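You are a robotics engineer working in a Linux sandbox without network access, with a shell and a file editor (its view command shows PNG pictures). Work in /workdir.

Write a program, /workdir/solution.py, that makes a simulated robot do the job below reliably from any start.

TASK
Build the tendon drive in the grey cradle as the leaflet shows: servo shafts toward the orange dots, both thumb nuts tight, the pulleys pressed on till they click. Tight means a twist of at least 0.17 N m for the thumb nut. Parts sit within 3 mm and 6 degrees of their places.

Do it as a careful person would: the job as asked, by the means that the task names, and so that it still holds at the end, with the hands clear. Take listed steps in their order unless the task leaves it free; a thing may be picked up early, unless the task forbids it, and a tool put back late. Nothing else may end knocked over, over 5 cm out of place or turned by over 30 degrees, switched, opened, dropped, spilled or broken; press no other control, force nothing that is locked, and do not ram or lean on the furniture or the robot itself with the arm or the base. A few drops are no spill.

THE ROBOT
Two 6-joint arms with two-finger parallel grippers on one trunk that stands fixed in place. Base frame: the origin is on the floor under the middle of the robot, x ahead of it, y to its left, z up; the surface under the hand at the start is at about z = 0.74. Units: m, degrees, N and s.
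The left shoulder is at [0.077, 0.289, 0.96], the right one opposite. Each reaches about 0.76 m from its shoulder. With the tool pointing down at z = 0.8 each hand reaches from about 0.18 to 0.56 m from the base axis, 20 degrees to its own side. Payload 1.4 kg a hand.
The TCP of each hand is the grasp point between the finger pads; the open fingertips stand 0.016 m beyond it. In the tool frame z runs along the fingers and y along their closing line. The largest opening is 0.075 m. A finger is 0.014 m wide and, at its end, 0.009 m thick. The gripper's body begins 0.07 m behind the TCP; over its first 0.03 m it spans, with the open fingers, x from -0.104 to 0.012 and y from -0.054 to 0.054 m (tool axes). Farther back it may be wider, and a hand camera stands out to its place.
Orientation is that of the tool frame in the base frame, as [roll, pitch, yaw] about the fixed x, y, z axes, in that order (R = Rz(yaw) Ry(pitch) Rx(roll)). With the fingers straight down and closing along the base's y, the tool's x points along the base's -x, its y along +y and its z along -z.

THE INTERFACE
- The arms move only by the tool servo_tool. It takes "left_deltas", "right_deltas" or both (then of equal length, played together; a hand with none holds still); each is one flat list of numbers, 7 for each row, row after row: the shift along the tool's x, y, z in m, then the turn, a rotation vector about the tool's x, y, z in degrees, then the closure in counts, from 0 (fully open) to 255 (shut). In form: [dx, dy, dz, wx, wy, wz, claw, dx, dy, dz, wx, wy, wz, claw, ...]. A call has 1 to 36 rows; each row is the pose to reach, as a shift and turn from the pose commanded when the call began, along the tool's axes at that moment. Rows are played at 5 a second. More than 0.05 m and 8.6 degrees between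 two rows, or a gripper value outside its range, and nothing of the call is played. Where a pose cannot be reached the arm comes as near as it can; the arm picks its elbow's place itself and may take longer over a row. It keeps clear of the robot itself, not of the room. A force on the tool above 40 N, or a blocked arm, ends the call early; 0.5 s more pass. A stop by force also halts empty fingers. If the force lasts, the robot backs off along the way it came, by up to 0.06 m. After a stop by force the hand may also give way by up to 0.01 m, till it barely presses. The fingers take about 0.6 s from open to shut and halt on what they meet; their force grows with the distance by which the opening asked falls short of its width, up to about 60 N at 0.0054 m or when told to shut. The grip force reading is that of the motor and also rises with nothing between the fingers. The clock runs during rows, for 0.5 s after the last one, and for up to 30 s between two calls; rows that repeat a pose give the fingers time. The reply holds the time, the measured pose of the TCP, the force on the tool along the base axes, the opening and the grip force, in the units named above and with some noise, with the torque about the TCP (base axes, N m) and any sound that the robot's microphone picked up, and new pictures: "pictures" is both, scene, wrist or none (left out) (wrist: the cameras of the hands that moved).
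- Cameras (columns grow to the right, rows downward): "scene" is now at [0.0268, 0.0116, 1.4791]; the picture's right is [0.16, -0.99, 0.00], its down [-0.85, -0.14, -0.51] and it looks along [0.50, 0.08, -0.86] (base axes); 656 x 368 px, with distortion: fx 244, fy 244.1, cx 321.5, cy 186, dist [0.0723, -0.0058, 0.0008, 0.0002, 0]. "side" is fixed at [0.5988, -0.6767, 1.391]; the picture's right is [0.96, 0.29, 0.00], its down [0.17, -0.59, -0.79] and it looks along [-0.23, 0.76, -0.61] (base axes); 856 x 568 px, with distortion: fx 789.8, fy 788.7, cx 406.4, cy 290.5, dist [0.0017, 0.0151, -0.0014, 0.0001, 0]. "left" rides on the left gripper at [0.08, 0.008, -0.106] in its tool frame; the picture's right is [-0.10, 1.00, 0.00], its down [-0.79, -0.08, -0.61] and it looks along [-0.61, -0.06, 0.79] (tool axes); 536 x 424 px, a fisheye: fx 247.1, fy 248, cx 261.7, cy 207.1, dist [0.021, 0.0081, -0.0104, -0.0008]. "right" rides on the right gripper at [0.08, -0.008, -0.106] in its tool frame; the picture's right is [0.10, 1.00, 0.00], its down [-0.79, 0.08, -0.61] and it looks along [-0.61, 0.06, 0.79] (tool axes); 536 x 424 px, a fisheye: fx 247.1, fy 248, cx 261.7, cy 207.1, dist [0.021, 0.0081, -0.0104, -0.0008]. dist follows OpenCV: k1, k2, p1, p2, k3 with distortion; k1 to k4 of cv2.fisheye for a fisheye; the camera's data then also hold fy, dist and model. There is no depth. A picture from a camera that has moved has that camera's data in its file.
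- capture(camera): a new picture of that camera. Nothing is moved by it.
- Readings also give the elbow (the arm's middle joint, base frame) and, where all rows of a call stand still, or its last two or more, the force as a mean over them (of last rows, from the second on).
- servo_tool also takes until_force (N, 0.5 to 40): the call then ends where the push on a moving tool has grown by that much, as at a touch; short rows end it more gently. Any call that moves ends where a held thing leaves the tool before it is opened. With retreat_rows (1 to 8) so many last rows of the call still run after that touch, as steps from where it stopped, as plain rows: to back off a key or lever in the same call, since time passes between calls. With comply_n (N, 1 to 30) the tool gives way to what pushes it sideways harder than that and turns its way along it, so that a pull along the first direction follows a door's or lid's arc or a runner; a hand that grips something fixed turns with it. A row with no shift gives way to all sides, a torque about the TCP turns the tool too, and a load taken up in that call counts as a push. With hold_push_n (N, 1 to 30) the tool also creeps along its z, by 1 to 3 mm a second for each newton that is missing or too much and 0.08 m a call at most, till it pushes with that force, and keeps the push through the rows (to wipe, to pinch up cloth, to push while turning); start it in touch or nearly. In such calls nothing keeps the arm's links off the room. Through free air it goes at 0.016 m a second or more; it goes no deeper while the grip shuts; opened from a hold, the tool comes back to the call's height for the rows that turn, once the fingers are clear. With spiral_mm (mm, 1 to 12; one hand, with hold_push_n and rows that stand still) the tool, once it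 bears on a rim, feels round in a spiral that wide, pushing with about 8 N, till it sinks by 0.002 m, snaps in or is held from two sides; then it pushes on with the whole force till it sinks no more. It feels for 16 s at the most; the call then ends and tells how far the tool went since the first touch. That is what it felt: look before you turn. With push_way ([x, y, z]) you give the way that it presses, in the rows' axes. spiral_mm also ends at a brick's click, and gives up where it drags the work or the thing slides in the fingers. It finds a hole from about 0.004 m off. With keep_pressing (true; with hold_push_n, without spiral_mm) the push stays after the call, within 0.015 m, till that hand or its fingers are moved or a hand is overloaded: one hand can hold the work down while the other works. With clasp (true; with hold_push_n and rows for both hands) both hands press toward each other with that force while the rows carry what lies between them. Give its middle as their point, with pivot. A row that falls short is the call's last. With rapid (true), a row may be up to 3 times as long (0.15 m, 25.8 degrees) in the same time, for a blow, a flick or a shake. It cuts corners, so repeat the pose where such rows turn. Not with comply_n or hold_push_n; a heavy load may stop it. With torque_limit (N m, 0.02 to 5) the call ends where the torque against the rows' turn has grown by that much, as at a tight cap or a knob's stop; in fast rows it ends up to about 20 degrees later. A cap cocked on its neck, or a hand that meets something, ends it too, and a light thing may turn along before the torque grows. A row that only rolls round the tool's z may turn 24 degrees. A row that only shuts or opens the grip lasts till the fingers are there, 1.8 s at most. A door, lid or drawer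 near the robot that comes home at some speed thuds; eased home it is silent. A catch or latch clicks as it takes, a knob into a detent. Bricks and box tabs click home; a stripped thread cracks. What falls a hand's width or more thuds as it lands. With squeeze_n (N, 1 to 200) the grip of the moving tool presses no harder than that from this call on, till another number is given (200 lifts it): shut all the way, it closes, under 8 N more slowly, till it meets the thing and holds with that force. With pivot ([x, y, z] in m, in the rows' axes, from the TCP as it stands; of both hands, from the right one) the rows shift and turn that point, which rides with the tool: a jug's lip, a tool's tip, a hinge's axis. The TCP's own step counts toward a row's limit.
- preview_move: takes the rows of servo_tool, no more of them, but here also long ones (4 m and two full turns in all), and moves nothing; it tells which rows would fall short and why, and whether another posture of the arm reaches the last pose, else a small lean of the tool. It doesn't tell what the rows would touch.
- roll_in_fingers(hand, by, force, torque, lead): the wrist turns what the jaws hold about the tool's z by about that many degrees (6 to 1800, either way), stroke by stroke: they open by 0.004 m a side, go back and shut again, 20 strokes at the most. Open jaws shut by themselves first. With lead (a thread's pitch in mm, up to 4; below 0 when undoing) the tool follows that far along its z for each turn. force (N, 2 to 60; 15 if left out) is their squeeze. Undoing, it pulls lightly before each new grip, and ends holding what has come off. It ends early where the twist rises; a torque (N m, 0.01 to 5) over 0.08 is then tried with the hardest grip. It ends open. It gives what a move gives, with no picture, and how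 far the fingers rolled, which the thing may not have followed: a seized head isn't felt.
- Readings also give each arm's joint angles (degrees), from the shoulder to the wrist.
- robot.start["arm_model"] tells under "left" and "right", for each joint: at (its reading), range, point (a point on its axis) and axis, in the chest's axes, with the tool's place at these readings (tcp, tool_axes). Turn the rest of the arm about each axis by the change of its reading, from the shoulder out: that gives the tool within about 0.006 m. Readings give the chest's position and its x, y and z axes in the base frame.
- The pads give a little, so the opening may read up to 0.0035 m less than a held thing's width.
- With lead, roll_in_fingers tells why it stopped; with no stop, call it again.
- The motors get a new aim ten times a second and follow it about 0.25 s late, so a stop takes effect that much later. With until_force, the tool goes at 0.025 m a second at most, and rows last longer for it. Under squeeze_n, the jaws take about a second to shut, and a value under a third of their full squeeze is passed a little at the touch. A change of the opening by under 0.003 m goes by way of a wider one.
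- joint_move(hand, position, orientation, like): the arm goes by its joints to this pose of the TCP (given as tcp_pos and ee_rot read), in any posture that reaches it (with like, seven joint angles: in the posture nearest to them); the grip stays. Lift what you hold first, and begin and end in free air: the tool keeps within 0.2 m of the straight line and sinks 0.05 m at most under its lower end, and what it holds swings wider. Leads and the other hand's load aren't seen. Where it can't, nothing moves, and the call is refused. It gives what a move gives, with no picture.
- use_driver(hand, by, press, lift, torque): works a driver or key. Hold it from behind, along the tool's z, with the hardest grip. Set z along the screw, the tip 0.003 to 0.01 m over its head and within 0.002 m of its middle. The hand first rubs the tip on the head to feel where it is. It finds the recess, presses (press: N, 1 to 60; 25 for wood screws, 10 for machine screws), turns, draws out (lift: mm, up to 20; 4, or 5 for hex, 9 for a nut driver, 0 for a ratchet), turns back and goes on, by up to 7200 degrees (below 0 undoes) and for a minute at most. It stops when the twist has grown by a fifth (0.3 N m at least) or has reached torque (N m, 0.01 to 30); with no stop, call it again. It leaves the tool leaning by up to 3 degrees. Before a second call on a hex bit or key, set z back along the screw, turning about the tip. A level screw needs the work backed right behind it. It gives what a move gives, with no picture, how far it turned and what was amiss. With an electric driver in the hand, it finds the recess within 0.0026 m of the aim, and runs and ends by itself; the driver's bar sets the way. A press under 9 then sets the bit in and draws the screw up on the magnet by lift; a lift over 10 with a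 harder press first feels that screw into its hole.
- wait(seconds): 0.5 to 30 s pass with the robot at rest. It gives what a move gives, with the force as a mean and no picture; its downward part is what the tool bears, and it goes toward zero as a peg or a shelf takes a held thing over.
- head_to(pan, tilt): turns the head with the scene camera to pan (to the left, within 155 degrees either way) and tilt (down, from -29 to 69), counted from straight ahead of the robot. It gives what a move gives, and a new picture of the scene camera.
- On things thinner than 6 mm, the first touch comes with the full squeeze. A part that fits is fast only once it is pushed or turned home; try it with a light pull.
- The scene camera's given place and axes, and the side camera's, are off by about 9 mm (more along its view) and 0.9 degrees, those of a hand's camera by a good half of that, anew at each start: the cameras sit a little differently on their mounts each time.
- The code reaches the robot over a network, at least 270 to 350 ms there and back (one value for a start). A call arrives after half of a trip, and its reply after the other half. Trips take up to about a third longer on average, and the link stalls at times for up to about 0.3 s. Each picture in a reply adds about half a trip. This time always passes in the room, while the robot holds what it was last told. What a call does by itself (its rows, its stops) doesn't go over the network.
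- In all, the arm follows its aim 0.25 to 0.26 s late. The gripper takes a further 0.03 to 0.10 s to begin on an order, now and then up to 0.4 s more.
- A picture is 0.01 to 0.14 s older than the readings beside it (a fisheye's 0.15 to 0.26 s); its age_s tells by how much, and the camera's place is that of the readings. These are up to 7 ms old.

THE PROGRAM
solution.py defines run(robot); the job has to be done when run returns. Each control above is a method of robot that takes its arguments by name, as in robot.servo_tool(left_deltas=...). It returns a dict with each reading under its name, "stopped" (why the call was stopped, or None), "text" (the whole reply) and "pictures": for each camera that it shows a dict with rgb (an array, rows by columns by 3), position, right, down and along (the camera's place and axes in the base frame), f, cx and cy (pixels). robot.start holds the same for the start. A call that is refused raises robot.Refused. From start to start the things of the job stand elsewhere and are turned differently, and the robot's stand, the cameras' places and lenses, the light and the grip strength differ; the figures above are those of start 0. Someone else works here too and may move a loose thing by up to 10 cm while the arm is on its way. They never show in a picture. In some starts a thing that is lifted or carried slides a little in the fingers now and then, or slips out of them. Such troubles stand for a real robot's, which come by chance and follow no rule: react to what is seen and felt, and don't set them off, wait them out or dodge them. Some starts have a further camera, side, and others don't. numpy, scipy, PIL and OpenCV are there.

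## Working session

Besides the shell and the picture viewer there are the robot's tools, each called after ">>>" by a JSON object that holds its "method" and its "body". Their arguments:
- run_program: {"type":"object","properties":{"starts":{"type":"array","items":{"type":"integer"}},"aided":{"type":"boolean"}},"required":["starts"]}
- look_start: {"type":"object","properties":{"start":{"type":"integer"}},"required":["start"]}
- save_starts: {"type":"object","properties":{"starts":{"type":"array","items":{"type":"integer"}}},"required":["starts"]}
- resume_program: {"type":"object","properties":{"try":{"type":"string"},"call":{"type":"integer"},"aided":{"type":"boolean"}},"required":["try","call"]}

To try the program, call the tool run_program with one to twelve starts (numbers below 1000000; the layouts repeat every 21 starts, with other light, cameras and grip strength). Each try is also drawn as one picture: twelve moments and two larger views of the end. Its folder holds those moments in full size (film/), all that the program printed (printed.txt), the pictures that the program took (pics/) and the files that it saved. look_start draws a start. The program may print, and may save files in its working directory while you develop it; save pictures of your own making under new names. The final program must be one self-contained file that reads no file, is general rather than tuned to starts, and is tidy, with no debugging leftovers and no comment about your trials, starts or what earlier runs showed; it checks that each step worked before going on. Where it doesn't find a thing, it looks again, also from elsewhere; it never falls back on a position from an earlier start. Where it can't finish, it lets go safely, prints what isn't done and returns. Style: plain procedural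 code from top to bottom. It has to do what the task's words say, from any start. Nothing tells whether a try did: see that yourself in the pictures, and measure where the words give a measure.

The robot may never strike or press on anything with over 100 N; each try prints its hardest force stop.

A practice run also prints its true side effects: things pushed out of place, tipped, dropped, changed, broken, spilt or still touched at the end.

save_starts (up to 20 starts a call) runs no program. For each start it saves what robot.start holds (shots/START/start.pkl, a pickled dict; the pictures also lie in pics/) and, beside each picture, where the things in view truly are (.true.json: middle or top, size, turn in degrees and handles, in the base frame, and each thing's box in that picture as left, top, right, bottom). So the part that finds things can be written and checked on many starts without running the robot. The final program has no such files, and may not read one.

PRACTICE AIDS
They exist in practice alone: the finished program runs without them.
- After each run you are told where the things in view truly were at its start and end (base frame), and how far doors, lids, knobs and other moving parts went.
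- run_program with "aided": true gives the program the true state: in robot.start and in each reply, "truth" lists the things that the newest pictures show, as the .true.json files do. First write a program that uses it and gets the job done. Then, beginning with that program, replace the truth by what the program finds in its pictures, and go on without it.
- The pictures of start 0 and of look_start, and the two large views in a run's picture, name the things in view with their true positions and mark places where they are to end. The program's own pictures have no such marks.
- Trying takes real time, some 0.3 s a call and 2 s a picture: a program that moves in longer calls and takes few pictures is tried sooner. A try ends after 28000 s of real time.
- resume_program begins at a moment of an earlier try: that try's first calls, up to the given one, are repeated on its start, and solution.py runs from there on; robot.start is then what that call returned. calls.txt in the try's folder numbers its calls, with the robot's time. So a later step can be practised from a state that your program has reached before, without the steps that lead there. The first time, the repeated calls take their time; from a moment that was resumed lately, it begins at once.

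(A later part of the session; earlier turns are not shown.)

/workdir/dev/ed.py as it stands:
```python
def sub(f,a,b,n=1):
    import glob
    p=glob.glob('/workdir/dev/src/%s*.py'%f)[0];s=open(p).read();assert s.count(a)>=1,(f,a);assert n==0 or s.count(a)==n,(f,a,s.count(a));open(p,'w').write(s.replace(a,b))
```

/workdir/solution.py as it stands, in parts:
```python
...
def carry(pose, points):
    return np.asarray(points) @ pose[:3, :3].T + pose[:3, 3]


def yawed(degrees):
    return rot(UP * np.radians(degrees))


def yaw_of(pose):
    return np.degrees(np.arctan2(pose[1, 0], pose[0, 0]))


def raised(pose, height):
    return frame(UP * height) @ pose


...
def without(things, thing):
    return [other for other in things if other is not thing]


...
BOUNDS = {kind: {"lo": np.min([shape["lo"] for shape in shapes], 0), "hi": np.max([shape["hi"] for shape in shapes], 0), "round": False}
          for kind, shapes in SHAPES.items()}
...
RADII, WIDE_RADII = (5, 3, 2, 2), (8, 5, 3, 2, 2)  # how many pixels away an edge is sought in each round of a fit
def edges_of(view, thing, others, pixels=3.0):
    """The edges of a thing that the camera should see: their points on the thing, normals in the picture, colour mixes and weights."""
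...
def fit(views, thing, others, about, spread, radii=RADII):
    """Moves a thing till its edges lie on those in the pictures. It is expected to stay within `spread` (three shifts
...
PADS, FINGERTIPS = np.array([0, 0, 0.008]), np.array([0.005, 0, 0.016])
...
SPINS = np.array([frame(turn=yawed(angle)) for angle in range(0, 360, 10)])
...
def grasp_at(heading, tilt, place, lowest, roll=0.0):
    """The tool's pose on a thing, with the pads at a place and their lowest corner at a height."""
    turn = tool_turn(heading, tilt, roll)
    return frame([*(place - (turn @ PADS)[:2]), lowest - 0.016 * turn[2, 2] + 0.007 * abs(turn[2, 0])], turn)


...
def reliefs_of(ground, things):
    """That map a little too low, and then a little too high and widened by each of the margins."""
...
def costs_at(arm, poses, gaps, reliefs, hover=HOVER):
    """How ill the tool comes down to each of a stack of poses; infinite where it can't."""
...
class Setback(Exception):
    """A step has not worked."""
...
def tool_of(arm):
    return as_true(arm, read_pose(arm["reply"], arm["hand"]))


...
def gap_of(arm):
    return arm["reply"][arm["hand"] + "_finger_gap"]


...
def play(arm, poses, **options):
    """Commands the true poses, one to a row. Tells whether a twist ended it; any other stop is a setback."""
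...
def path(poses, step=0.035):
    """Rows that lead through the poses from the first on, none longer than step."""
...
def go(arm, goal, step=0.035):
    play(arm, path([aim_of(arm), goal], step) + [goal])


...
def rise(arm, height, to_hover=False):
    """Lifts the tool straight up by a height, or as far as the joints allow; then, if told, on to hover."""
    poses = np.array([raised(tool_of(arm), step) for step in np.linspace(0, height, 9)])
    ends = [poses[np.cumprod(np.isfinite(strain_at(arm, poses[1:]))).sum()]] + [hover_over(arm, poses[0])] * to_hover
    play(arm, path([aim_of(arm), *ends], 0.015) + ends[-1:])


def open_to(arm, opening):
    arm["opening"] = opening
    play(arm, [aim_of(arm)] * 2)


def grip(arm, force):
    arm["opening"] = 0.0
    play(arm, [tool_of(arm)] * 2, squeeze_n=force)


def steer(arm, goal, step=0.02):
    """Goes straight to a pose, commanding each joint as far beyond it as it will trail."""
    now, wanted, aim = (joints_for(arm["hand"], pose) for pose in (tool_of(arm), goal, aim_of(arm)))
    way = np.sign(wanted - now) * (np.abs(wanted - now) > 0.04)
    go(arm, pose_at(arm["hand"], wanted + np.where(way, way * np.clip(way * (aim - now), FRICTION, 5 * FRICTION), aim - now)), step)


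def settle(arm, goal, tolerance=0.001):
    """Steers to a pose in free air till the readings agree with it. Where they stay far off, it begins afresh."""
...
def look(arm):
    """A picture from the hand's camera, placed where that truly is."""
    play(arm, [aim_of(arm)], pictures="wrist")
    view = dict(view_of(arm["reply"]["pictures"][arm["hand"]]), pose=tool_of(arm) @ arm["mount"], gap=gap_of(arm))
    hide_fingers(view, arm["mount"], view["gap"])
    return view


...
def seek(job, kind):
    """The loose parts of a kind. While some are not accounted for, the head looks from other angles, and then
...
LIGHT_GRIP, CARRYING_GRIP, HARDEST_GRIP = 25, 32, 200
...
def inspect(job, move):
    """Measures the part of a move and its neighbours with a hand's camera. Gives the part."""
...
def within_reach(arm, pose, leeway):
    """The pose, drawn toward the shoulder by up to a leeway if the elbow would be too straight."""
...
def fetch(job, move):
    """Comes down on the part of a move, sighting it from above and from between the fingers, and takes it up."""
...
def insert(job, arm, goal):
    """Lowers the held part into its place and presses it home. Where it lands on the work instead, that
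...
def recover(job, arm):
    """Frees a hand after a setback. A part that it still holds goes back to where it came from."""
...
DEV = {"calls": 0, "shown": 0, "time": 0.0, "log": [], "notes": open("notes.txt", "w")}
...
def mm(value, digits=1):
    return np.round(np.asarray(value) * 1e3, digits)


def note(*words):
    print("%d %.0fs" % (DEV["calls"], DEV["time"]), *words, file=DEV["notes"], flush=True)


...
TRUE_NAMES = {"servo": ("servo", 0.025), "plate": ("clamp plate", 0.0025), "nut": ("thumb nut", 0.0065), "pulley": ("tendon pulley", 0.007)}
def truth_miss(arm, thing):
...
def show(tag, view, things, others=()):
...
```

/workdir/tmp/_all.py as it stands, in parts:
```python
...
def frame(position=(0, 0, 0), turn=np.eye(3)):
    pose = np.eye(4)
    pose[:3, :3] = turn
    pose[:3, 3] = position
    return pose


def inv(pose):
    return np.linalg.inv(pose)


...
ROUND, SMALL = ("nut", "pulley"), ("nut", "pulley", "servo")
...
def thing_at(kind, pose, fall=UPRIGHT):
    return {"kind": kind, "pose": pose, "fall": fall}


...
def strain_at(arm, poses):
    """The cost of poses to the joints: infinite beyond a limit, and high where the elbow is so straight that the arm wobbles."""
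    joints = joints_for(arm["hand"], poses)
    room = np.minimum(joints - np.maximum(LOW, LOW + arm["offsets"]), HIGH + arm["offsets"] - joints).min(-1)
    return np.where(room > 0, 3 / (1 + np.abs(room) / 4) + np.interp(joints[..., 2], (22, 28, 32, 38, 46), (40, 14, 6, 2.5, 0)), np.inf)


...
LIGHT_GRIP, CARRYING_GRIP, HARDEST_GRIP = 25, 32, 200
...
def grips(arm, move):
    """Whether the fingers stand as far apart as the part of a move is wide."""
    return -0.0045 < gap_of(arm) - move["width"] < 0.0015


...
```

```bash
cd /workdir; cp -r dev/src dev/src_v037; cat > dev/x15.py <<'E'
def true_of(arm, kind, near):
    look(arm)
    ts = [t for t in arm["reply"].get("truth", []) if t["name"] == TRUE_NAMES[kind][0]]
    return np.array(min(ts, key=lambda t: np.linalg.norm(np.subtract(t["centre"][:2], near[:2])))["centre"]) if ts else np.zeros(3)


def take(arm, move, pose):
    target, kind = pose @ move["approach"], move["thing"]["kind"]
    settle(arm, within_reach(arm, target, 0.005), 0.0012)
    first = true_of(arm, kind, pose[:3, 3])
    short = ((pose[:3, 3] - carry(tool_of(arm), PADS)) @ yawed(yaw_of(tool_of(arm)[:, 1:]) - 90))[0]
    arm["opening"] = move["width"] - 0.0035
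    play(arm, [tool_of(arm)] * 6, squeeze_n=DEV["light"])
    light = gap_of(arm), arm["reply"][arm["hand"] + "_grip_force"]
    second = true_of(arm, kind, pose[:3, 3])
    light2 = gap_of(arm)
    third, firm, fourth = second, None, second
    if gap_of(arm) > move["width"] - 0.003:
        grip(arm, CARRYING_GRIP)
        third = true_of(arm, kind, pose[:3, 3])
        firm = mm(gap_of(arm)), arm["reply"][arm["hand"] + "_grip_force"]
        low = tool_of(arm)
        go(arm, raised(low, 0.008), 0.004)
        fourth = true_of(arm, kind, pose[:3, 3])
        steer(arm, low, 0.004)
    note("TEST", kind, "N", DEV["light"], "tilt", round(np.degrees(np.arcsin(-target[2, 0]))), "short", mm(short), "light", mm(light[0]), mm(light2), light[1], mm(second - first, 0), "firm", firm, mm(third - second, 0), "lift", mm(fourth - third, 0))
    open_to(arm, move["gap"])
    rise(arm, 0.04, to_hover=True)


def build(job):
    DEV["job"] = job
    for kind, shorts in (("nut", (0, 4, 6, 7.5, 9, 10.5, 12)), ("pulley", (0, 4, 7, 9, 11, 13))):
        for number, short in enumerate(shorts):
            try:
                DEV["light"] = DEV.setdefault("lights", [4, 7][int(job["robot"].start["left_tcp_pos"][0] * 1e4) % 2])
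                things = seek(job, kind)
                width = 2 * BOUNDS[kind]["hi"][0]
                grasp = grasp_at(0, 55, (-short / 1e3, 0), 0.005)
                best = None
                for thing in things:
                    reliefs = reliefs_of(job["ground"], job["built"] + without(job["loose"], thing))
                    for arm in job["arms"]:
                        arm["failed"] = []
                        costs = costs_at(arm, thing["pose"] @ SPINS @ grasp, width + 0.014, reliefs)
                        if best is None or costs.min() < best[0]:
                            best = costs.min(), arm, thing, SPINS[costs.argmin()] @ grasp
                cost, arm, thing, approach = best
                if cost > 12:
                    note("no way", kind, cost)
                    break
                move = {"arm": arm, "thing": thing, "cost": cost, "width": width, "gap": width + 0.014, "grasp": grasp, "approach": approach, "place": None}
                if not thing.get("measured"):
                    move["thing"] = inspect(job, move)
                fetch(job, move)
            except Setback as setback:
                note("SETBACK", setback)
                for arm in job["arms"]:
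                    if not arm["parked"]:
                        recover(job, arm)
E
python3 - <<'E'
import sys;sys.path.insert(0,'/workdir/dev')
from ed import sub
sub('5','''    play(arm, [tool_of(arm)] * 2, squeeze_n=force)''','''    play(arm, [tool_of(arm)] * 4, squeeze_n=force)''')
sub('7','''target = within_reach(arm, thing["pose"] @ approach, 0.015)''','''target = within_reach(arm, thing["pose"] @ approach, 0.03)''')
sub('7','''    alone = fit([close], thing, others, about, spread, WIDE_RADII)  # dev
    if len(edges_of(close, thing, others)[0]) > 20 and fit([close], thing, others, about, spread, WIDE_RADII)["share"] < 0.12:
        show("close", close, [alone], others)  # dev
        raise Setback(f"the {thing['kind']} is not where it was")
    before = thing  # dev
''','''    before = thing  # dev
''')
sub('7','''    note("  sight", round(alone["share"], 2), round(thing["share"], 2), mm((alone["pose"] - before["pose"])[:3, 3]), mm((thing["pose"] - before["pose"])[:3, 3]), truth_miss(arm, thing))  # dev
    show("close", close, [thing], others)  # dev
''','''    alone = fit([close], thing, others, about, spread, WIDE_RADII)  # dev
    note("  sight", round(alone["share"], 2), round(thing["share"], 2), mm((alone["pose"] - before["pose"])[:3, 3]), mm((thing["pose"] - before["pose"])[:3, 3]), truth_miss(arm, thing))  # dev
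    show("close", close, [thing], others)  # dev
    if len(edges_of(close, thing, others)[0]) > 20 and fit([close], thing, others, about, spread, WIDE_RADII)["share"] < 0.12:
        raise Setback(f"the {thing['kind']} is not where it was")
''')
E
python3 dev/build.py x15.py 2>&1 || python3 dev/build.py dev/x15.py; cat dev/build.py; tail -5 solution.py; grep -n "def true_of" solution.py
```

```text
Traceback (most recent call last):
  File "/workdir/dev/build.py", line 7, in <module>
    for extra in sys.argv[1:]: src+='\n\n'+open(extra).read()
                                           ~~~~^^^^^^^
FileNotFoundError: [Errno 2] No such file or directory: 'x15.py'
import sys,glob,re
src=''.join(open(f).read() for f in sorted(glob.glob('/workdir/dev/src/*.py')))
if len(sys.argv)>1 and sys.argv[1]=='final':
    src=''.join(l for l in src.splitlines(True) if not l.rstrip().endswith('# dev'))
    src=re.sub(r'\n{4,}','\n\n\n',src)
else:
    for extra in sys.argv[1:]: src+='\n\n'+open(extra).read()
    src+=open('/workdir/dev/devtail.py').read()
open('/workdir/solution.py','w').write(src)
compile(src,'solution.py','exec')
        note(traceback.format_exc())
        print(traceback.format_exc().splitlines()[-1][:150])
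    finally:
        pickle.dump(DEV["log"], open("log.pkl", "wb"))
        print("calls", DEV["calls"], "sim", DEV["time"], "real", round(time.time() - began), "cpu", round(time.process_time()))
1678:def true_of(arm, kind, near):
```

>>> {"method": "run_program", "body": {"starts": [176,168,184,172], "aided": true}}

```text
start 176: the program ran to its end; ended at 798 s after 361 calls; force stops 0; side effects: none; picture: runs/038_start176/film.png
truly, at the start (base frame, m): servo middle [0.574, 0.263, 0.765], turned -94.0 degrees; servo middle [0.627, 0.146, 0.765], turned -106.0 degrees; servo middle [0.537, 0.207, 0.765], turned 162.0 degrees; clamp plate middle [0.667, -0.085, 0.756], turned -85.0 degrees; thumb nut middle [0.45, 0.006, 0.746], turned -133.0 degrees; thumb nut middle [0.741, 0.105, 0.746], turned 60.0 degrees; tendon pulley middle [0.462, -0.185, 0.747], turned 66.0 degrees; tendon pulley middle [0.444, -0.068, 0.747], turned -160.0 degrees; tendon pulley middle [0.424, 0.083, 0.747], turned 24.0 degrees; folded orange t-shirt middle [0.566, -0.537, 0.792], turned -90.0 degrees; folded orange t-shirt middle [0.567, -0.542, 0.771], turned -89.0 degrees; folded orange t-shirt middle [0.566, -0.536, 0.75], turned -91.0 degrees
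truly, at the end (base frame, m): servo middle [0.574, 0.263, 0.765], turned -94.0 degrees; servo middle [0.627, 0.146, 0.765], turned -106.0 degrees; servo middle [0.537, 0.207, 0.765], turned 162.0 degrees; clamp plate middle [0.667, -0.085, 0.756], turned -85.0 degrees; thumb nut middle [0.455, 0.013, 0.746], turned -155.0 degrees; thumb nut middle [0.741, 0.105, 0.746], turned 60.0 degrees; tendon pulley middle [0.462, -0.185, 0.747], turned 66.0 degrees; tendon pulley middle [0.43, -0.135, 0.747], turned -141.0 degrees; tendon pulley middle [0.424, 0.083, 0.747], turned 24.0 degrees; plate rest middle [0.667, -0.085, 0.747], turned -85.0 degrees; folded orange t-shirt middle [0.566, -0.537, 0.792], turned -90.0 degrees
Not done: 3 x servo, 1 x plate, 2 x nut, 3 x pulley
calls 361 sim 798.1 real 534 cpu 108

start 168: the program ran to its end; ended at 754 s after 345 calls; force stops 0; side effects: none; picture: runs/038_start168/film.png
truly, at the start (base frame, m): servo middle [0.375, 0.267, 0.765], turned 27.0 degrees; servo middle [0.517, -0.002, 0.765], turned -150.0 degrees; servo middle [0.344, -0.042, 0.765], turned -167.0 degrees; clamp plate middle [0.61, 0.054, 0.756], turned -95.0 degrees; thumb nut middle [0.416, -0.233, 0.746], turned -107.0 degrees; thumb nut middle [0.383, -0.167, 0.746], turned -78.0 degrees; tendon pulley middle [0.487, -0.118, 0.747], turned 179.0 degrees; tendon pulley middle [0.591, -0.109, 0.747], turned -72.0 degrees; tendon pulley middle [0.664, -0.086, 0.747], turned -58.0 degrees; plate rest middle [0.61, 0.054, 0.747], turned -95.0 degrees; folded orange t-shirt middle [0.466, -0.537, 0.792], turned -90.0 degrees; folded orange t-shirt middle [0.466, -0.542, 0.771], turned -89.0 degrees; folded orange t-shirt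 middle [0.466, -0.537, 0.75], turned -91.0 degrees
truly, at the end (base frame, m): servo middle [0.375, 0.267, 0.765], turned 27.0 degrees; servo middle [0.517, -0.002, 0.765], turned -150.0 degrees; servo middle [0.344, -0.042, 0.765], turned -167.0 degrees; clamp plate middle [0.61, 0.054, 0.756], turned -95.0 degrees; thumb nut middle [0.416, -0.233, 0.746], turned -107.0 degrees; thumb nut middle [0.399, -0.191, 0.746], turned -59.0 degrees; tendon pulley middle [0.487, -0.118, 0.747], turned 179.0 degrees; tendon pulley middle [0.593, -0.111, 0.747], turned -68.0 degrees; tendon pulley middle [0.673, -0.08, 0.747], turned -65.0 degrees; plate rest middle [0.61, 0.054, 0.747], turned -95.0 degrees; leaflet middle [0.818, 0.103, 0.873], turned -93.0 degrees
Not done: 3 x servo, 1 x plate, 2 x nut, 3 x pulley
calls 345 sim 754.2 real 495 cpu 92

start 184: the program ran to its end; ended at 791 s after 359 calls; force stops 0; side effects: none; picture: runs/038_start184/film.png
truly, at the start (base frame, m): servo middle [0.487, 0.162, 0.765], turned 69.0 degrees; servo middle [0.662, 0.173, 0.765], turned -173.0 degrees; servo middle [0.555, 0.225, 0.765], turned -12.0 degrees; clamp plate middle [0.62, -0.091, 0.756], turned -90.0 degrees; thumb nut middle [0.697, -0.008, 0.746], turned 20.0 degrees; thumb nut middle [0.405, -0.101, 0.746], turned 53.0 degrees; tendon pulley middle [0.516, -0.313, 0.747], turned -51.0 degrees; tendon pulley middle [0.395, -0.198, 0.747], turned 40.0 degrees; tendon pulley middle [0.387, 0.002, 0.747], turned 172.0 degrees; plate rest middle [0.62, -0.091, 0.747], turned -90.0 degrees
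truly, at the end (base frame, m): servo middle [0.487, 0.162, 0.765], turned 69.0 degrees; servo middle [0.662, 0.173, 0.765], turned -173.0 degrees; servo middle [0.555, 0.225, 0.765], turned -12.0 degrees; clamp plate middle [0.62, -0.091, 0.756], turned -90.0 degrees; thumb nut middle [0.697, -0.008, 0.746], turned 20.0 degrees; thumb nut middle [0.407, -0.1, 0.746], turned 66.0 degrees; tendon pulley middle [0.516, -0.313, 0.747], turned -51.0 degrees; tendon pulley middle [0.396, -0.2, 0.747], turned 40.0 degrees; tendon pulley middle [0.387, 0.002, 0.747], turned 172.0 degrees; plate rest middle [0.62, -0.091, 0.747], turned -90.0 degrees; folded orange t-shirt middle [0.516, -0.537, 0.792], turned -90.0 degrees; folded orange t-shirt middle [0.516, -0.537, 0.75], turned -91.0 degrees; folded orange t-shirt middle [0.516, -0.542, 0.771], turned -89.0 degrees
Not done: 3 x servo, 1 x plate, 2 x nut, 3 x pulley
calls 359 sim 790.7 real 509 cpu 86

start 172: the program ran to its end; ended at 775 s after 357 calls; force stops 0; side effects: none; picture: runs/038_start172/film.png
truly, at the start (base frame, m): servo middle [0.383, 0.057, 0.765], turned -29.0 degrees; servo middle [0.491, -0.126, 0.765], turned 156.0 degrees; servo middle [0.523, 0.291, 0.765], turned 151.0 degrees; clamp plate middle [0.671, 0.08, 0.756], turned -114.0 degrees; thumb nut middle [0.544, 0.186, 0.746], turned 51.0 degrees; thumb nut middle [0.699, -0.175, 0.746], turned -175.0 degrees; tendon pulley middle [0.592, -0.12, 0.747], turned -151.0 degrees; tendon pulley middle [0.715, -0.059, 0.747], turned 42.0 degrees; tendon pulley middle [0.424, -0.108, 0.747], turned 148.0 degrees; folded orange t-shirt middle [0.516, -0.487, 0.792], turned -90.0 degrees; folded orange t-shirt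 middle [0.516, -0.492, 0.771], turned -89.0 degrees; folded orange t-shirt middle [0.516, -0.487, 0.75], turned -91.0 degrees; plate rest middle [0.671, 0.08, 0.747], turned -114.0 degrees
truly, at the end (base frame, m): servo middle [0.383, 0.057, 0.765], turned -29.0 degrees; servo middle [0.491, -0.126, 0.765], turned 156.0 degrees; servo middle [0.523, 0.291, 0.765], turned 151.0 degrees; clamp plate middle [0.671, 0.08, 0.756], turned -114.0 degrees; thumb nut middle [0.544, 0.186, 0.746], turned 51.0 degrees; thumb nut middle [0.716, -0.17, 0.746], turned -95.0 degrees; tendon pulley middle [0.596, -0.119, 0.747], turned -162.0 degrees; tendon pulley middle [0.715, -0.059, 0.747], turned 42.0 degrees; tendon pulley middle [0.424, -0.108, 0.747], turned 148.0 degrees; plate rest middle [0.671, 0.08, 0.747], turned -114.0 degrees; folded orange t-shirt middle [0.516, -0.487, 0.75], turned -91.0 degrees; leaflet middle [0.896, 0.105, 0.873], turned -94.0 degrees
Not done: 3 x servo, 1 x plate, 2 x nut, 3 x pulley
calls 357 sim 775.2 real 500 cpu 86
```

```bash
cd /workdir; for s in 176 168 184 172; do echo == $s; grep -hE "TEST|SETBACK|no way" runs/038_start$s/notes.txt | cut -d' ' -f3- ; done
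```

```text
== 176
TEST nut N 7 tilt 55 short -0.8 light 24.4 24.4 6.6 [0. 1. 1.] firm (23.9, 29.1) [0. 0. 0.] lift [-1. -1.  2.]
TEST nut N 7 tilt 55 short 4.4 light 23.8 23.8 6.6 [1. 1. 1.] firm (23.1, 29.7) [0. 0. 0.] lift [-1. -1.  2.]
TEST nut N 7 tilt 55 short 6.5 light 23.7 23.7 6.5 [ 1. -1.  1.] firm (23.2, 30.0) [0. 0. 0.] lift [-2. -1.  2.]
TEST nut N 7 tilt 55 short 6.9 light 23.5 23.5 8.1 [0. 2. 1.] firm (22.9, 29.5) [0. 0. 0.] lift [-2. -1.  1.]
TEST nut N 7 tilt 55 short 9.3 light 23.5 23.5 8.9 [0. 0. 1.] firm (23.2, 29.7) [0. 0. 0.] lift [-1. -2.  2.]
TEST nut N 7 tilt 55 short 11.2 light 20.9 20.9 0.0 [3. 1. 0.] firm None [0. 0. 0.] lift [0. 0. 0.]
TEST nut N 7 tilt 55 short 12.8 light 21.4 21.4 0.1 [0. 2. 0.] firm None [0. 0. 0.] lift [0. 0. 0.]
TEST pulley N 7 tilt 55 short -0.9 light 27.5 27.5 6.2 [1. 0. 0.] firm (26.8, 29.2) [0. 0. 0.] lift [-1. -1.  4.]
SETBACK the pulley is not where it was
TEST pulley N 7 tilt 55 short 7.4 light 26.3 26.3 6.8 [ 0. -1.  0.] firm (25.6, 29.6) [0. 0. 0.] lift [0. 1. 4.]
TEST pulley N 7 tilt 55 short 8.4 light 25.9 25.9 7.3 [ 1. -1.  0.] firm (25.4, 30.1) [0. 0. 0.] lift [-1.  1.  4.]
TEST pulley N 7 tilt 55 short 12.4 light 25.9 26.0 7.4 [-1. -1.  0.] firm (25.6, 29.3) [0. 0. 0.] lift [-1.  1.  3.]
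TEST pulley N 7 tilt 55 short 13.2 light 26.0 26.0 11.0 [0. 0. 0.] firm (25.4, 30.4) [0. 0. 0.] lift [0. 1. 3.]
== 168
TEST nut N 4 tilt 55 short -0.9 light 24.8 24.4 15.4 [0. 0. 1.] firm (23.9, 29.1) [ 0.  0. -1.] lift [-1.  1.  1.]
TEST nut N 4 tilt 55 short 4.9 light 23.8 23.8 7.5 [ 1. -3.  1.] firm (22.9, 29.3) [0. 0. 0.] lift [-1.  3.  0.]
TEST nut N 4 tilt 55 short 6.2 light 23.8 23.8 5.3 [ 0. -1.  1.] firm (22.8, 28.8) [0. 0. 0.] lift [-2.  3.  1.]
TEST nut N 4 tilt 55 short 6.8 light 23.8 23.8 7.2 [ 0. -1.  1.] firm (23.2, 29.5) [0. 0. 0.] lift [-1.  2.  0.]
TEST nut N 4 tilt 55 short 10.7 light 19.5 20.3 0.0 [ 4. -8.  0.] firm None [0. 0. 0.] lift [0. 0. 0.]
TEST nut N 4 tilt 55 short 10.2 light 19.3 22.6 0.1 [ 7. -9.  0.] firm (0.0, 45.9) [0. 0. 0.] lift [0. 0. 0.]
TEST nut N 4 tilt 55 short 11.4 light 19.7 20.5 0.0 [ 4. -5.  0.] firm None [0. 0. 0.] lift [0. 0. 0.]
TEST pulley N 4 tilt 55 short -0.0 light 27.1 27.1 7.6 [ 1. -1.  0.] firm (26.8, 29.0) [0. 0. 0.] lift [-1.  0.  4.]
TEST pulley N 4 tilt 55 short 4.6 light 26.9 26.9 7.7 [1. 0. 0.] firm (26.5, 29.1) [0. 0. 0.] lift [-1.  0.  3.]
TEST pulley N 4 tilt 55 short 6.4 light 25.9 25.9 7.0 [ 1. -1.  0.] firm (25.8, 29.1) [0. 0. 0.] lift [-1.  0.  3.]
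TEST pulley N 4 tilt 55 short 9.4 light 25.8 25.8 7.5 [2. 2. 0.] firm (25.2, 29.4) [0. 0. 0.] lift [-1.  0.  2.]
TEST pulley N 4 tilt 55 short 10.7 light 26.0 26.0 7.9 [0. 0. 0.] firm (25.3, 29.9) [0. 0. 0.] lift [-2.  0.  0.]
TEST pulley N 4 tilt 55 short 12.8 light 22.7 24.5 0.0 [8. 4. 0.] firm None [0. 0. 0.] lift [0. 0. 0.]
== 184
TEST nut N 4 tilt 55 short 0.4 light 24.4 24.4 6.2 [1. 1. 1.] firm (23.8, 27.1) [0. 0. 0.] lift [-1.  1.  1.]
TEST nut N 4 tilt 55 short 3.1 light 24.6 24.6 6.1 [0. 0. 1.] firm (23.7, 27.6) [0. 0. 0.] lift [-1.  2.  0.]
TEST nut N 4 tilt 55 short 6.4 light 24.5 24.5 5.7 [0. 0. 1.] firm (23.9, 28.5) [ 0.  0. -1.] lift [-1.  2.  2.]
TEST nut N 4 tilt 55 short 8.1 light 23.9 23.9 6.3 [0. 0. 1.] firm (23.3, 27.0) [0. 0. 0.] lift [-1.  2.  3.]
TEST nut N 4 tilt 55 short 9.5 light 24.0 24.0 3.9 [-1.  0.  1.] firm (23.3, 26.9) [0. 0. 0.] lift [-2.  2.  1.]
TEST nut N 4 tilt 55 short 11.2 light 23.6 23.6 7.7 [0. 0. 1.] firm (23.0, 27.8) [0. 0. 0.] lift [-1.  1.  1.]
TEST nut N 4 tilt 55 short 13.5 light 19.5 20.2 0.1 [ 3. -2.  0.] firm None [0. 0. 0.] lift [0. 0. 0.]
TEST pulley N 4 tilt 55 short -0.1 light 27.3 27.3 5.7 [-1. -1.  0.] firm (26.6, 27.5) [-1.  0.  0.] lift [0. 1. 2.]
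TEST pulley N 4 tilt 55 short 3.4 light 27.4 27.4 4.3 [-1.  0.  0.] firm (27.0, 29.3) [0. 0. 0.] lift [-1.  2.  2.]
TEST pulley N 4 tilt 55 short 6.9 light 26.6 26.6 5.1 [2. 0. 0.] firm (26.0, 27.5) [0. 0. 0.] lift [-1.  1.  1.]
TEST pulley N 4 tilt 55 short 8.4 light 26.3 26.3 4.8 [-1.  0.  0.] firm (25.8, 27.5) [0. 0. 0.] lift [-1.  1.  2.]
TEST pulley N 4 tilt 55 short 11.8 light 26.4 26.4 6.9 [ 1. -1.  1.] firm (25.3, 27.5) [0. 0. 0.] lift [-1.  2.  1.]
TEST pulley N 4 tilt 55 short 13.8 light 26.1 26.1 6.1 [0. 0. 0.] firm (25.6, 27.2) [0. 0. 0.] lift [-1.  1.  2.]
== 172
TEST nut N 7 tilt 55 short -0.5 light 24.0 24.0 8.2 [0. 1. 1.] firm (23.9, 29.3) [ 0.  0. -1.] lift [-1.  0.  1.]
TEST nut N 7 tilt 55 short 3.4 light 24.3 24.3 9.6 [-1.  0.  1.] firm (23.8, 29.0) [1. 0. 0.] lift [-3.  0.  0.]
TEST nut N 7 tilt 55 short 6.2 light 23.7 23.7 6.5 [2. 2. 1.] firm (23.2, 29.1) [0. 0. 0.] lift [-1.  0.  0.]
TEST nut N 7 tilt 55 short 6.9 light 23.4 23.3 9.4 [0. 0. 1.] firm (23.1, 29.9) [0. 0. 0.] lift [-2.  0.  0.]
TEST nut N 7 tilt 55 short 8.3 light 23.6 23.6 8.5 [0. 1. 1.] firm (23.2, 29.3) [0. 0. 0.] lift [-3. -1.  0.]
TEST nut N 7 tilt 55 short 10.5 light 20.8 20.8 0.1 [13. -1.  0.] firm None [0. 0. 0.] lift [0. 0. 0.]
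TEST nut N 7 tilt 55 short 13.5 light 19.3 21.0 0.0 [5. 2. 0.] firm None [0. 0. 0.] lift [0. 0. 0.]
TEST pulley N 7 tilt 55 short 0.9 light 27.7 27.7 7.8 [0. 0. 0.] firm (26.9, 29.6) [ 0. -1.  0.] lift [-1.  0.  4.]
TEST pulley N 7 tilt 55 short 4.3 light 27.6 27.6 8.2 [ 1. -1.  0.] firm (26.6, 29.2) [0. 0. 0.] lift [-1.  0.  3.]
TEST pulley N 7 tilt 55 short 8.0 light 27.0 27.0 7.7 [0. 0. 0.] firm (26.5, 28.8) [0. 0. 0.] lift [-1.  0.  4.]
TEST pulley N 7 tilt 55 short 8.9 light 25.7 25.7 7.6 [1. 1. 0.] firm (25.3, 29.0) [0. 0. 0.] lift [0. 0. 3.]
TEST pulley N 7 tilt 55 short 10.5 light 25.8 25.8 7.4 [-1.  0.  0.] firm (25.4, 29.8) [1. 0. 0.] lift [-1.  0.  4.]
TEST pulley N 7 tilt 55 short 13.3 light 25.9 25.9 7.2 [0. 0. 0.] firm (25.4, 29.8) [0. 0. 0.] lift [-1.  0.  3.]
```

```bash
cd /workdir; python3 - <<'E'
import sys;sys.path.insert(0,'/workdir/dev')
from ed import sub
sub('7','''    """Grips the part that lies at a pose and lifts it."""
    target = pose @ move["approach"]
    settle(arm, within_reach(arm, target, 0.005), 0.0012)
    grip(arm, HARDEST_GRIP if move["thing"]["kind"] == "pulley" and move["place"] is not None else CARRYING_GRIP)
    note("  gripped", mm(gap_of(arm)), mm(move["width"]), arm["reply"][arm["hand"] + "_grip_force"], mm((tool_of(arm) - target)[:3, 3]))  # dev
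    if not grips(arm, move):
        raise Setback(f"the fingers missed the {move['thing']['kind']}")
    taken = frame((inv(tool_of(arm)) @ target)[:3, 3] * [1, 0, 1]) @ inv(move["grasp"])
    arm["load"] = dict(thing_at(move["thing"]["kind"], taken), taken=taken, touched=False, opening=move["gap"], origin=move["origin"])
''','''    """Grips the part that lies at a pose and lifts it. A grasp short of its middle goes a little deeper if the elbow allows."""
    kind, target = move["thing"]["kind"], pose @ move["approach"]
    short = (pose[:3, 3] - carry(target, PADS)) * [1, 1, 0] * (kind in SMALL and not any(move["thing"]["fall"]))
    aims = np.array([frame(step * short / max(np.linalg.norm(short), 0.004)) @ target for step in np.linspace(0, 0.004, 5)])
    aim = aims[np.argmin(strain_at(arm, aims) - 2.0 * np.arange(5))]
    settle(arm, within_reach(arm, aim, 0.012 if kind == "servo" else 0.005), 0.0012)
    grip(arm, HARDEST_GRIP if kind == "pulley" and move["place"] is not None else CARRYING_GRIP)
    note("  gripped", mm(gap_of(arm)), mm(move["width"]), arm["reply"][arm["hand"] + "_grip_force"], mm((tool_of(arm) - target)[:3, 3]), mm((aim - target)[:2, 3]))  # dev
    if not grips(arm, move):
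        raise Setback(f"the fingers missed the {kind}")
    taken = frame((inv(tool_of(arm)) @ target)[:3, 3] * [1, 0, 1]) @ inv(move["grasp"])
    arm["load"] = dict(thing_at(kind, taken), taken=taken, touched=False, opening=move["gap"], origin=move["origin"])
''')
E
grep -n -B2 -A22 "SETBACK" runs/037_start90/notes.txt | sed -n 1,90p | cut -c1-190; sed -n 122,203p runs/037_start176/notes.txt | cut -c1-170 | grep -v settled
```

```text
211-476 919s MOVE pulley [311.  19.] 0 left tilt -0 width 28.1 -> 1 [369. 155.] 52 cost 1.5
212-478 923s   sight 0.01 [11.8 -5.2  0. ] ERR [-34.8  23.9   0. ] true [ -26. -163.    0.] tilt 0
213:478 923s SETBACK the pulley is not where it was
214-484 936s CHECKPOINT pulley
215-485 938s survey [('re', 557.0, 204.0, 0), ('pu', 359.0, -11.0, 0.85), ('pu', 586.0, 67.0, 0.78), ('pu', 460.0, -43.0, 0.65)]
216-485 938s MOVE pulley [359. -11.] 0 left tilt -0 width 28.1 -> 1 [369. 155.] 52 cost 1.6
217-488 950s     lies [0.96] -0.56
218-488 950s   inspect 0.96 [-5.1  0.8 -0. ] 0 (0, 0, 0)
219-488 950s MOVE pulley [353. -10.] 0 left tilt -0 width 28.1 -> 1 [369. 155.] 52 cost 1.5
220-490 955s   sight 0.98 [-0.4  0.8 -0. ] ERR [-5.1 -0.3 -0. ] true [ -26. -163.    0.] tilt 0
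221-491 957s     settled 1 [ 0.1  0.8 -0.4] 0.18
222-493 960s     table 1.5 [-1.0, 0.8, 5.6]
223-495 963s   sight 0.71 0.71 [ 0.2  1.4 -0. ] [-0.1  0.7 -0.6] ERR [-4.8  1.  -0.6] true [ -26. -163.    0.] tilt 0
224-496 964s     settled 1 [-0.2  0.5  0.3] 0.28
225-497 966s   gripped 26.6 28.1 58.5 [-0.1  0.5  0.3]
226-498 968s CHECKPOINT held
227-502 981s     work 0.77 [-0.3 -0.4 -0.3] [-0.  -0.1 -0.1]
228-502 981s     load [0.83, 0.81, 0.83, 0.05] [-0.1 -0.1 -0.6] [ 0.1 -0.  -0. ] gap 26.6 ERR [-0.3  0.9 -0.7] true [-11.  -1.  78.] tilt 1
229-504 984s     work 0.74 [ 0.  -0.6  0.3] [ 0.1 -0.1 -0.1]
230-504 984s     load [0.84, 0.79, 0.83, 0.8] [-0.1 -0.1 -0.5] [ 0.1 -0.  -0. ] gap 26.6 ERR [-1.2  1.  -1.3] true [-11.  -1.  64.] tilt 1
231-507 989s     settled 3 [-1.  -0.1  0.1] 0.16
232-507 989s     lined [-1.  -0.  10.1] [-0.  -0.1 -0.1] F [0.2, -0.7, -0.3] 
233-509 992s     landed [-1.9  1.3  5. ] [ 0.5 -0.  -0. ] F [0.9, -0.9, 3.0] 
234-510 994s     HEARD snap
235-510 994s     pressed [-0.7  0.6 -4.4] [ 0.4 -0.1 -0.3] F [0.4, -0.2, 14.3] click
--
246-525 1015s     work 0.75 [ 0.7  0.8 -0.3] [ 0.  -0.1  0.2]
247-525 1015s   check [0.47, 0.47, 0.45] [4.1 1.8 2.2] [1.  0.6 0. ] ERR [-4. -1. -4.] true [-6.  1. 53.] tilt 25
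248:525 1015s SETBACK the pulley does not sit in its place
249-530 1025s CHECKPOINT pulley
250-532 1030s     work 0.81 [-0.2  0.6  0.3] [ 0.  -0.2  0.1]
251-532 1030s   check [0.46, 0.47, 0.44] [3.8 1.9 2.2] [1.1 0.4 0. ] ERR [-4. -1. -4.] true [-6.  1. 53.] tilt 25
252-536 1036s     settled 3 [ 0.9 -0.4 -0.1] 0.29
253-537 1037s   gripped 28.8 28.1 57.8 [ 1.  -0.5  0.1]
254-540 1042s     work 0.71 [0.2 0.2 0. ] [ 0.1 -0.1  0. ]
255-540 1042s     load [0.18, 0.24, 0.22, 0.32] [ 2.6  0.3 -5.7] [ 0.2 -0.2  0. ] gap 28.8 ERR [ 0.2  2.1 -5.8] true [-9.  0. 83.] tilt 27
256-542 1045s     work 0.73 [0.1 0.1 0.2] [ 0.1 -0.1  0.1]
257-542 1045s     load [0.2, 0.21, 0.25, 0.31] [ 2.5  0.3 -5.9] [ 0.2 -0.2  0. ] gap 28.8 ERR [-0.6  2.2 -5.8] true [-10.  -2.  67.] tilt 28
258-546 1051s     settled 4 [-0.3 -0.6  0.7] 0.13
259-546 1051s     lined [-0.3 -0.6 10.7] [ 0.1  0.1 -0. ] F [0.2, -0.7, 0.7] 
260-548 1054s     landed [-0.8  1.8  3.2] [ 0.3 -0.   0.2] F [-0.7, -0.5, -2.3] 
261-549 1057s     pressed [ 2.4  1.9 -1.1] [-0.3 -0.6  0.1] F [3.1, -1.1, 13.6] 
262-551 1060s     work 0.75 [ 0.2 -1.  -0.3] [-0.  -0.1 -0.1]
263-551 1060s     load [0.35, 0.34] [-0.1 -0.9  0. ] [-0.1  0.  -0. ] gap 28.8 ERR [ 0.   1.6 -2.3] true [-7. -2. 57.] tilt 27
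264-551 1060s     stuck [ 3.1 -0.3  5.7] [-0.4 -0.6  0.1] F [0.6, 0.5, -0.3] 
265-553 1064s     settled 1 [-0.4 -0.   0.7] 0.18
266-553 1064s     lined [-1.6  0.1 10.7] [ 0.1  0.  -0.2] F [2.9, -1.0, -0.5] 
267-555 1067s     landed [-0.8  0.1  7.2] [-0.2 -0.3  0.1] F [-1.3, 0.6, 2.8] 
268-556 1069s     pressed [2.  1.1 2.8] [-0.3 -0.8  0.1] F [0.3, 0.2, 16.2] 
269-558 1072s     work 0.76 [ 1.   0.2 -0.3] [-0.  -0.1  0.1]
270-558 1072s     load [0.48, 0.44] [-2.1 -0.1 -0. ] [ 0.  0. -0.] gap 26.9 ERR [-1.2 -0.5  1.7] true [-8.  0. 53.] tilt 12
185 463s CHECKPOINT held
187 467s     work 0.57 [ 0.   2.1 -8.3] [0.5 0.2 0.1]
187 467s     load [0.52, 0.89, 0.46, 0.41] [-0.6 -0.3  5.7] [-0.   4.   0.4] gap 45.0 ERR [ 0.5  0.  -9.2] true [-2.   1.  91.5] tilt 5
189 471s     work 0.99 [ 0.6 -0.5  5.8] [-0.3  0.1  0.1]
189 471s     load [0.75, 0.88, 0.47, 0.42] [-0.8 -0.3  5.7] [-0.1  3.8  0.5] gap 45.0 ERR [ 0.8  0.1 -2.9] true [ 0.  -1.  73.5] tilt 2
197 483s     lined [-2.   1.5 17.3] [ 0.5  0.3 -0. ] F [-1.5, 0.4, -1.4] 
199 486s     landed [-1.9  1.6 13. ] [ 0.4  0.3 -0. ] F [2.1, -1.0, 2.6] 
200 489s     pressed [-0.8  3.2 10.7] [ 0.3  0.1 -0.1] F [-11.5, 4.1, 8.1] 
202 492s     work 0.98 [ 0.1 -0.6  2.4] [-0.1 -0.2  0. ]
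202 492s     load [0.47] [ 0.2 -0.7 -0. ] [ 0.2 -1.1  0.2] gap 45.0 ERR [ 1.7 -0.1 14.1] true [-1.   1.  47.5] tilt 1
202 492s     stuck [ 0.7  0.9 18.8] [1.5 0.1 0.3] F [0.4, -0.7, -1.7] 
207 499s     lined [ 1.5  0.9 19.4] [ 0.  -0.3  0.2] F [2.9, -1.0, -0.8] 
209 504s     landed [ 0.6  1.4 14.1] [ 0.4 -0.   0.2] F [1.0, -0.2, 2.6] 
210 505s     work 0.97 [-0.2 -0.4  1. ] [-0.1 -0.2  0. ]
210 505s     load [0.58] [ 0.  -0.3 -0. ] [ 0.2 -0.7 -0.1] gap 45.0 ERR [ 1.6 -0.2 16.6] true [-1.   1.  43.5] tilt 1
210 505s     stuck [ 0.6  0.8 17.3] [ 1.1 -0.1  0.2] F [1.0, -0.9, 1.6] 
215 512s     lined [ 0.3 -0.3 19.5] [ 0.1 -0.3  0. ] F [2.8, -1.6, 0.3] 
217 516s     landed [ 1.  -0.  17.2] [ 0.2 -0.5 -0.1] F [2.6, -1.1, 3.3] 
218 517s     work 0.97 [-0.   0.2 -0.8] [ 0.1 -0.  -0.1]
218 517s     load [0.47] [-0.5 -0.  -0.1] [ 0.1 -1.2 -0.1] gap 45.0 ERR [ 0.8 -0.7 14.6] true [ 0.   0.  43.5] tilt 0
218 517s     stuck [ 0.9 -0.6 15.3] [ 1.5 -0.5 -0.3] F [3.1, -1.5, 3.0] 
223 525s     lined [ 0.1 -0.1 21.1] [-0.3 -0.5 -0.1] F [-0.7, -1.0, -0.5] 
225 529s     landed [ 1.1  1.1 15.7] [-0.1 -0.7 -0.2] F [4.3, -1.6, 4.1] 
226 530s     work 0.97 [-0.1 -0.6  0. ] [-0.  0. -0.]
226 530s     load [0.48] [ 0.8 -0.  -0.1] [ 0.1 -2.2 -0.1] gap 45.0 ERR [ 0.9 -0.3 15.2] true [ 0.   1.  43.5] tilt 0
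226 530s     stuck [ 0.9  0.8 15.9] [ 2.1 -0.6 -0.3] F [3.1, -1.9, 2.5] 
231 538s     lined [ 0.1 -1.5 19.5] [ 0.1 -0.5  0. ] F [2.7, -0.1, -0.4] 
233 542s     landed [ 1.1 -0.1 15.9] [ 0.2 -0.4  0.4] F [-1.9, 0.6, 3.1] 
234 543s     work 0.99 [-0.   0.5  0.2] [ 0.  0. -0.]
234 543s     load [0.6] [-0.4  0.1 -0.1] [ 0.1 -2.6  0. ] gap 45.0 ERR [ 1.1 -0.8 15.5] true [ 0.   0.  43.5] tilt 0
234 543s     stuck [ 1.1 -0.6 16.2] [ 2.9 -0.2  0.4] F [-1.7, 0.0, 2.9] 
239 551s     lined [-0.2 -1.  21.1] [ 0.2 -0.6 -0.1] F [4.5, -1.2, -1.0] 
241 555s     landed [ 0.1 -0.3 17.3] [-0.  -1.2  0.2] F [3.4, -0.7, 3.2] 
242 556s     work 0.98 [ 0.4  0.6 -0.1] [0.1 0.  0.2]
242 556s     load [0.6] [ 0.1  0.1 -0.1] [ 0.1 -2.6 -0. ] gap 45.0 ERR [ 0.4 -0.3 15.1] true [ 0.   0.  43.5] tilt 1
242 556s     stuck [ 0.5 -0.2 15.8] [ 2.7 -1.1  0.3] F [3.4, -1.7, 2.9] 
247 564s     lined [ 2.4  1.  19.2] [ 0.  -0.2  0.4] F [-10.9, 3.2, 0.5] 
249 568s     landed [ 1.2  0.5 16.4] [ 0.2 -0.   0.1] F [-0.1, 0.1, 3.0] 
250 569s     work 0.96 [-0.6 -0.4  1.1] [-0.1 -0.1  0. ]
250 569s     load [0.57] [-0.2 -0.2 -0. ] [ 0.1 -0.4 -0. ] gap 45.0 ERR [ 1.8 -0.3 15.8] true [-1.   0.  44.5] tilt 1
250 569s     stuck [ 0.8 -0.2 17.5] [ 0.5 -0.1  0.1] F [0.0, 0.2, 2.1] 
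255 577s     lined [ 2.   2.9 21.6] [-0.5 -0.5  0.1] F [4.1, -3.5, -2.2] 
257 581s     landed [ 1.6  1.9 18. ] [-0.2 -0.5  0.1] F [4.0, -0.7, 3.0] 
258 582s     work 0.98 [-0.4 -0.9 -0.5] [-0.   0.  -0.1]
258 582s     load [0.5] [ 0.   0.1 -0. ] [ 0.  -0.9 -0. ] gap 45.0 ERR [ 1.  -0.2 14.2] true [ 0.   1.  44.5] tilt 2
258 582s     stuck [ 1.   0.8 15.9] [ 0.7 -0.5 -0. ] F [3.9, -1.2, 3.2] 
263 590s     lined [ 0.8 -1.3 19.9] [ 0.2 -0.1 -0. ] F [-0.3, -0.3, -0.2] 
265 594s     landed [ 0.3 -1.9 16.2] [ 0.3 -0.3  0.1] F [-1.2, 1.2, 3.4] 
266 595s     work 0.98 [0.6 1.5 0.2] [ 0.2 -0.1  0.1]
266 595s     load [0.59] [-0.1 -0.1 -0. ] [ 0.  -0.3 -0.1] gap 45.0 ERR [ 0.9 -0.6 14.9] true [ 0.   0.  44.5] tilt 1
266 595s     stuck [ 0.9 -0.6 16.6] [ 0.8 -0.4  0.1] F [-1.1, 0.8, 3.0] 
271 603s     lined [ 0.3 -0.6 19.4] [ 0.5  0.  -0.1] F [-2.0, 1.4, 0.6] 
273 607s     landed [ 0.6 -0.3 16.7] [ 0.2 -0.3  0.3] F [0.7, 0.3, 3.0] 
274 608s     work 0.96 [0.2 0.  0.4] [ 0.1 -0.1  0. ]
274 608s     load [0.58] [-0.  -0.1  0. ] [-0.  -0.5 -0.1] gap 45.0 ERR [ 0.8 -0.5 14.1] true [ 0.   0.  45.5] tilt 2
274 608s     stuck [ 0.8 -0.5 16.8] [ 0.8 -0.3  0.2] F [0.0, 0.2, 3.6] 
280 617s     lined [ 1.6  1.5 20.8] [-0.1 -0.8  0.1] F [-0.9, -0.4, -0.2] 
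282 621s     landed [ 1.2  1.2 17.5] [ 0.1 -0.3  0.1] F [1.1, 0.7, 3.3] 
283 622s     work 0.98 [-0.7 -0.8  0.1] [-0.1 -0.  -0.1]
283 622s     load [0.41] [-0.1  0.1 -0. ] [-0.  -0.1  0. ] gap 45.0 ERR [ 1.3 -0.7 13.8] true [-1.   1.  45.5] tilt 2
283 622s     stuck [ 0.3  0.3 16.5] [ 0.2 -0.4  0. ] F [1.5, -0.1, 2.6] 
285 626s     lined [-0.1 -1.3 20.2] [-0.  -0.5  0.1] F [1.1, -0.1, -1.3] 
287 630s     landed [-0.3 -0.8 16.5] [ 0.3 -0.2  0. ] F [4.0, -0.4, 2.8] 
288 632s     work 0.97 [ 0.7  0.6 -0.3] [ 0.1 -0.1  0.1]
288 632s     load [0.42] [-0.  0. -0.] [-0.  -0.1  0. ] gap 45.0 ERR [ 1.3 -0.3 13.4] true [-1.   0.  45.5] tilt 2
288 632s     stuck [ 0.3 -0.2 16.1] [ 0.5 -0.3  0.2] F [3.7, -0.8, 3.0] 
289 634s SETBACK the plate does not go in
292 640s     load [0.3] [-0.   0.1 -0. ] [-0.  -0.1  0. ] gap 45.0 ERR [ 1.5  1.6 12.5] true [-95.  164.   42.5] tilt 2
295 646s   set down [-0.8 -1.3 23. ]
302 660s CHECKPOINT plate
```

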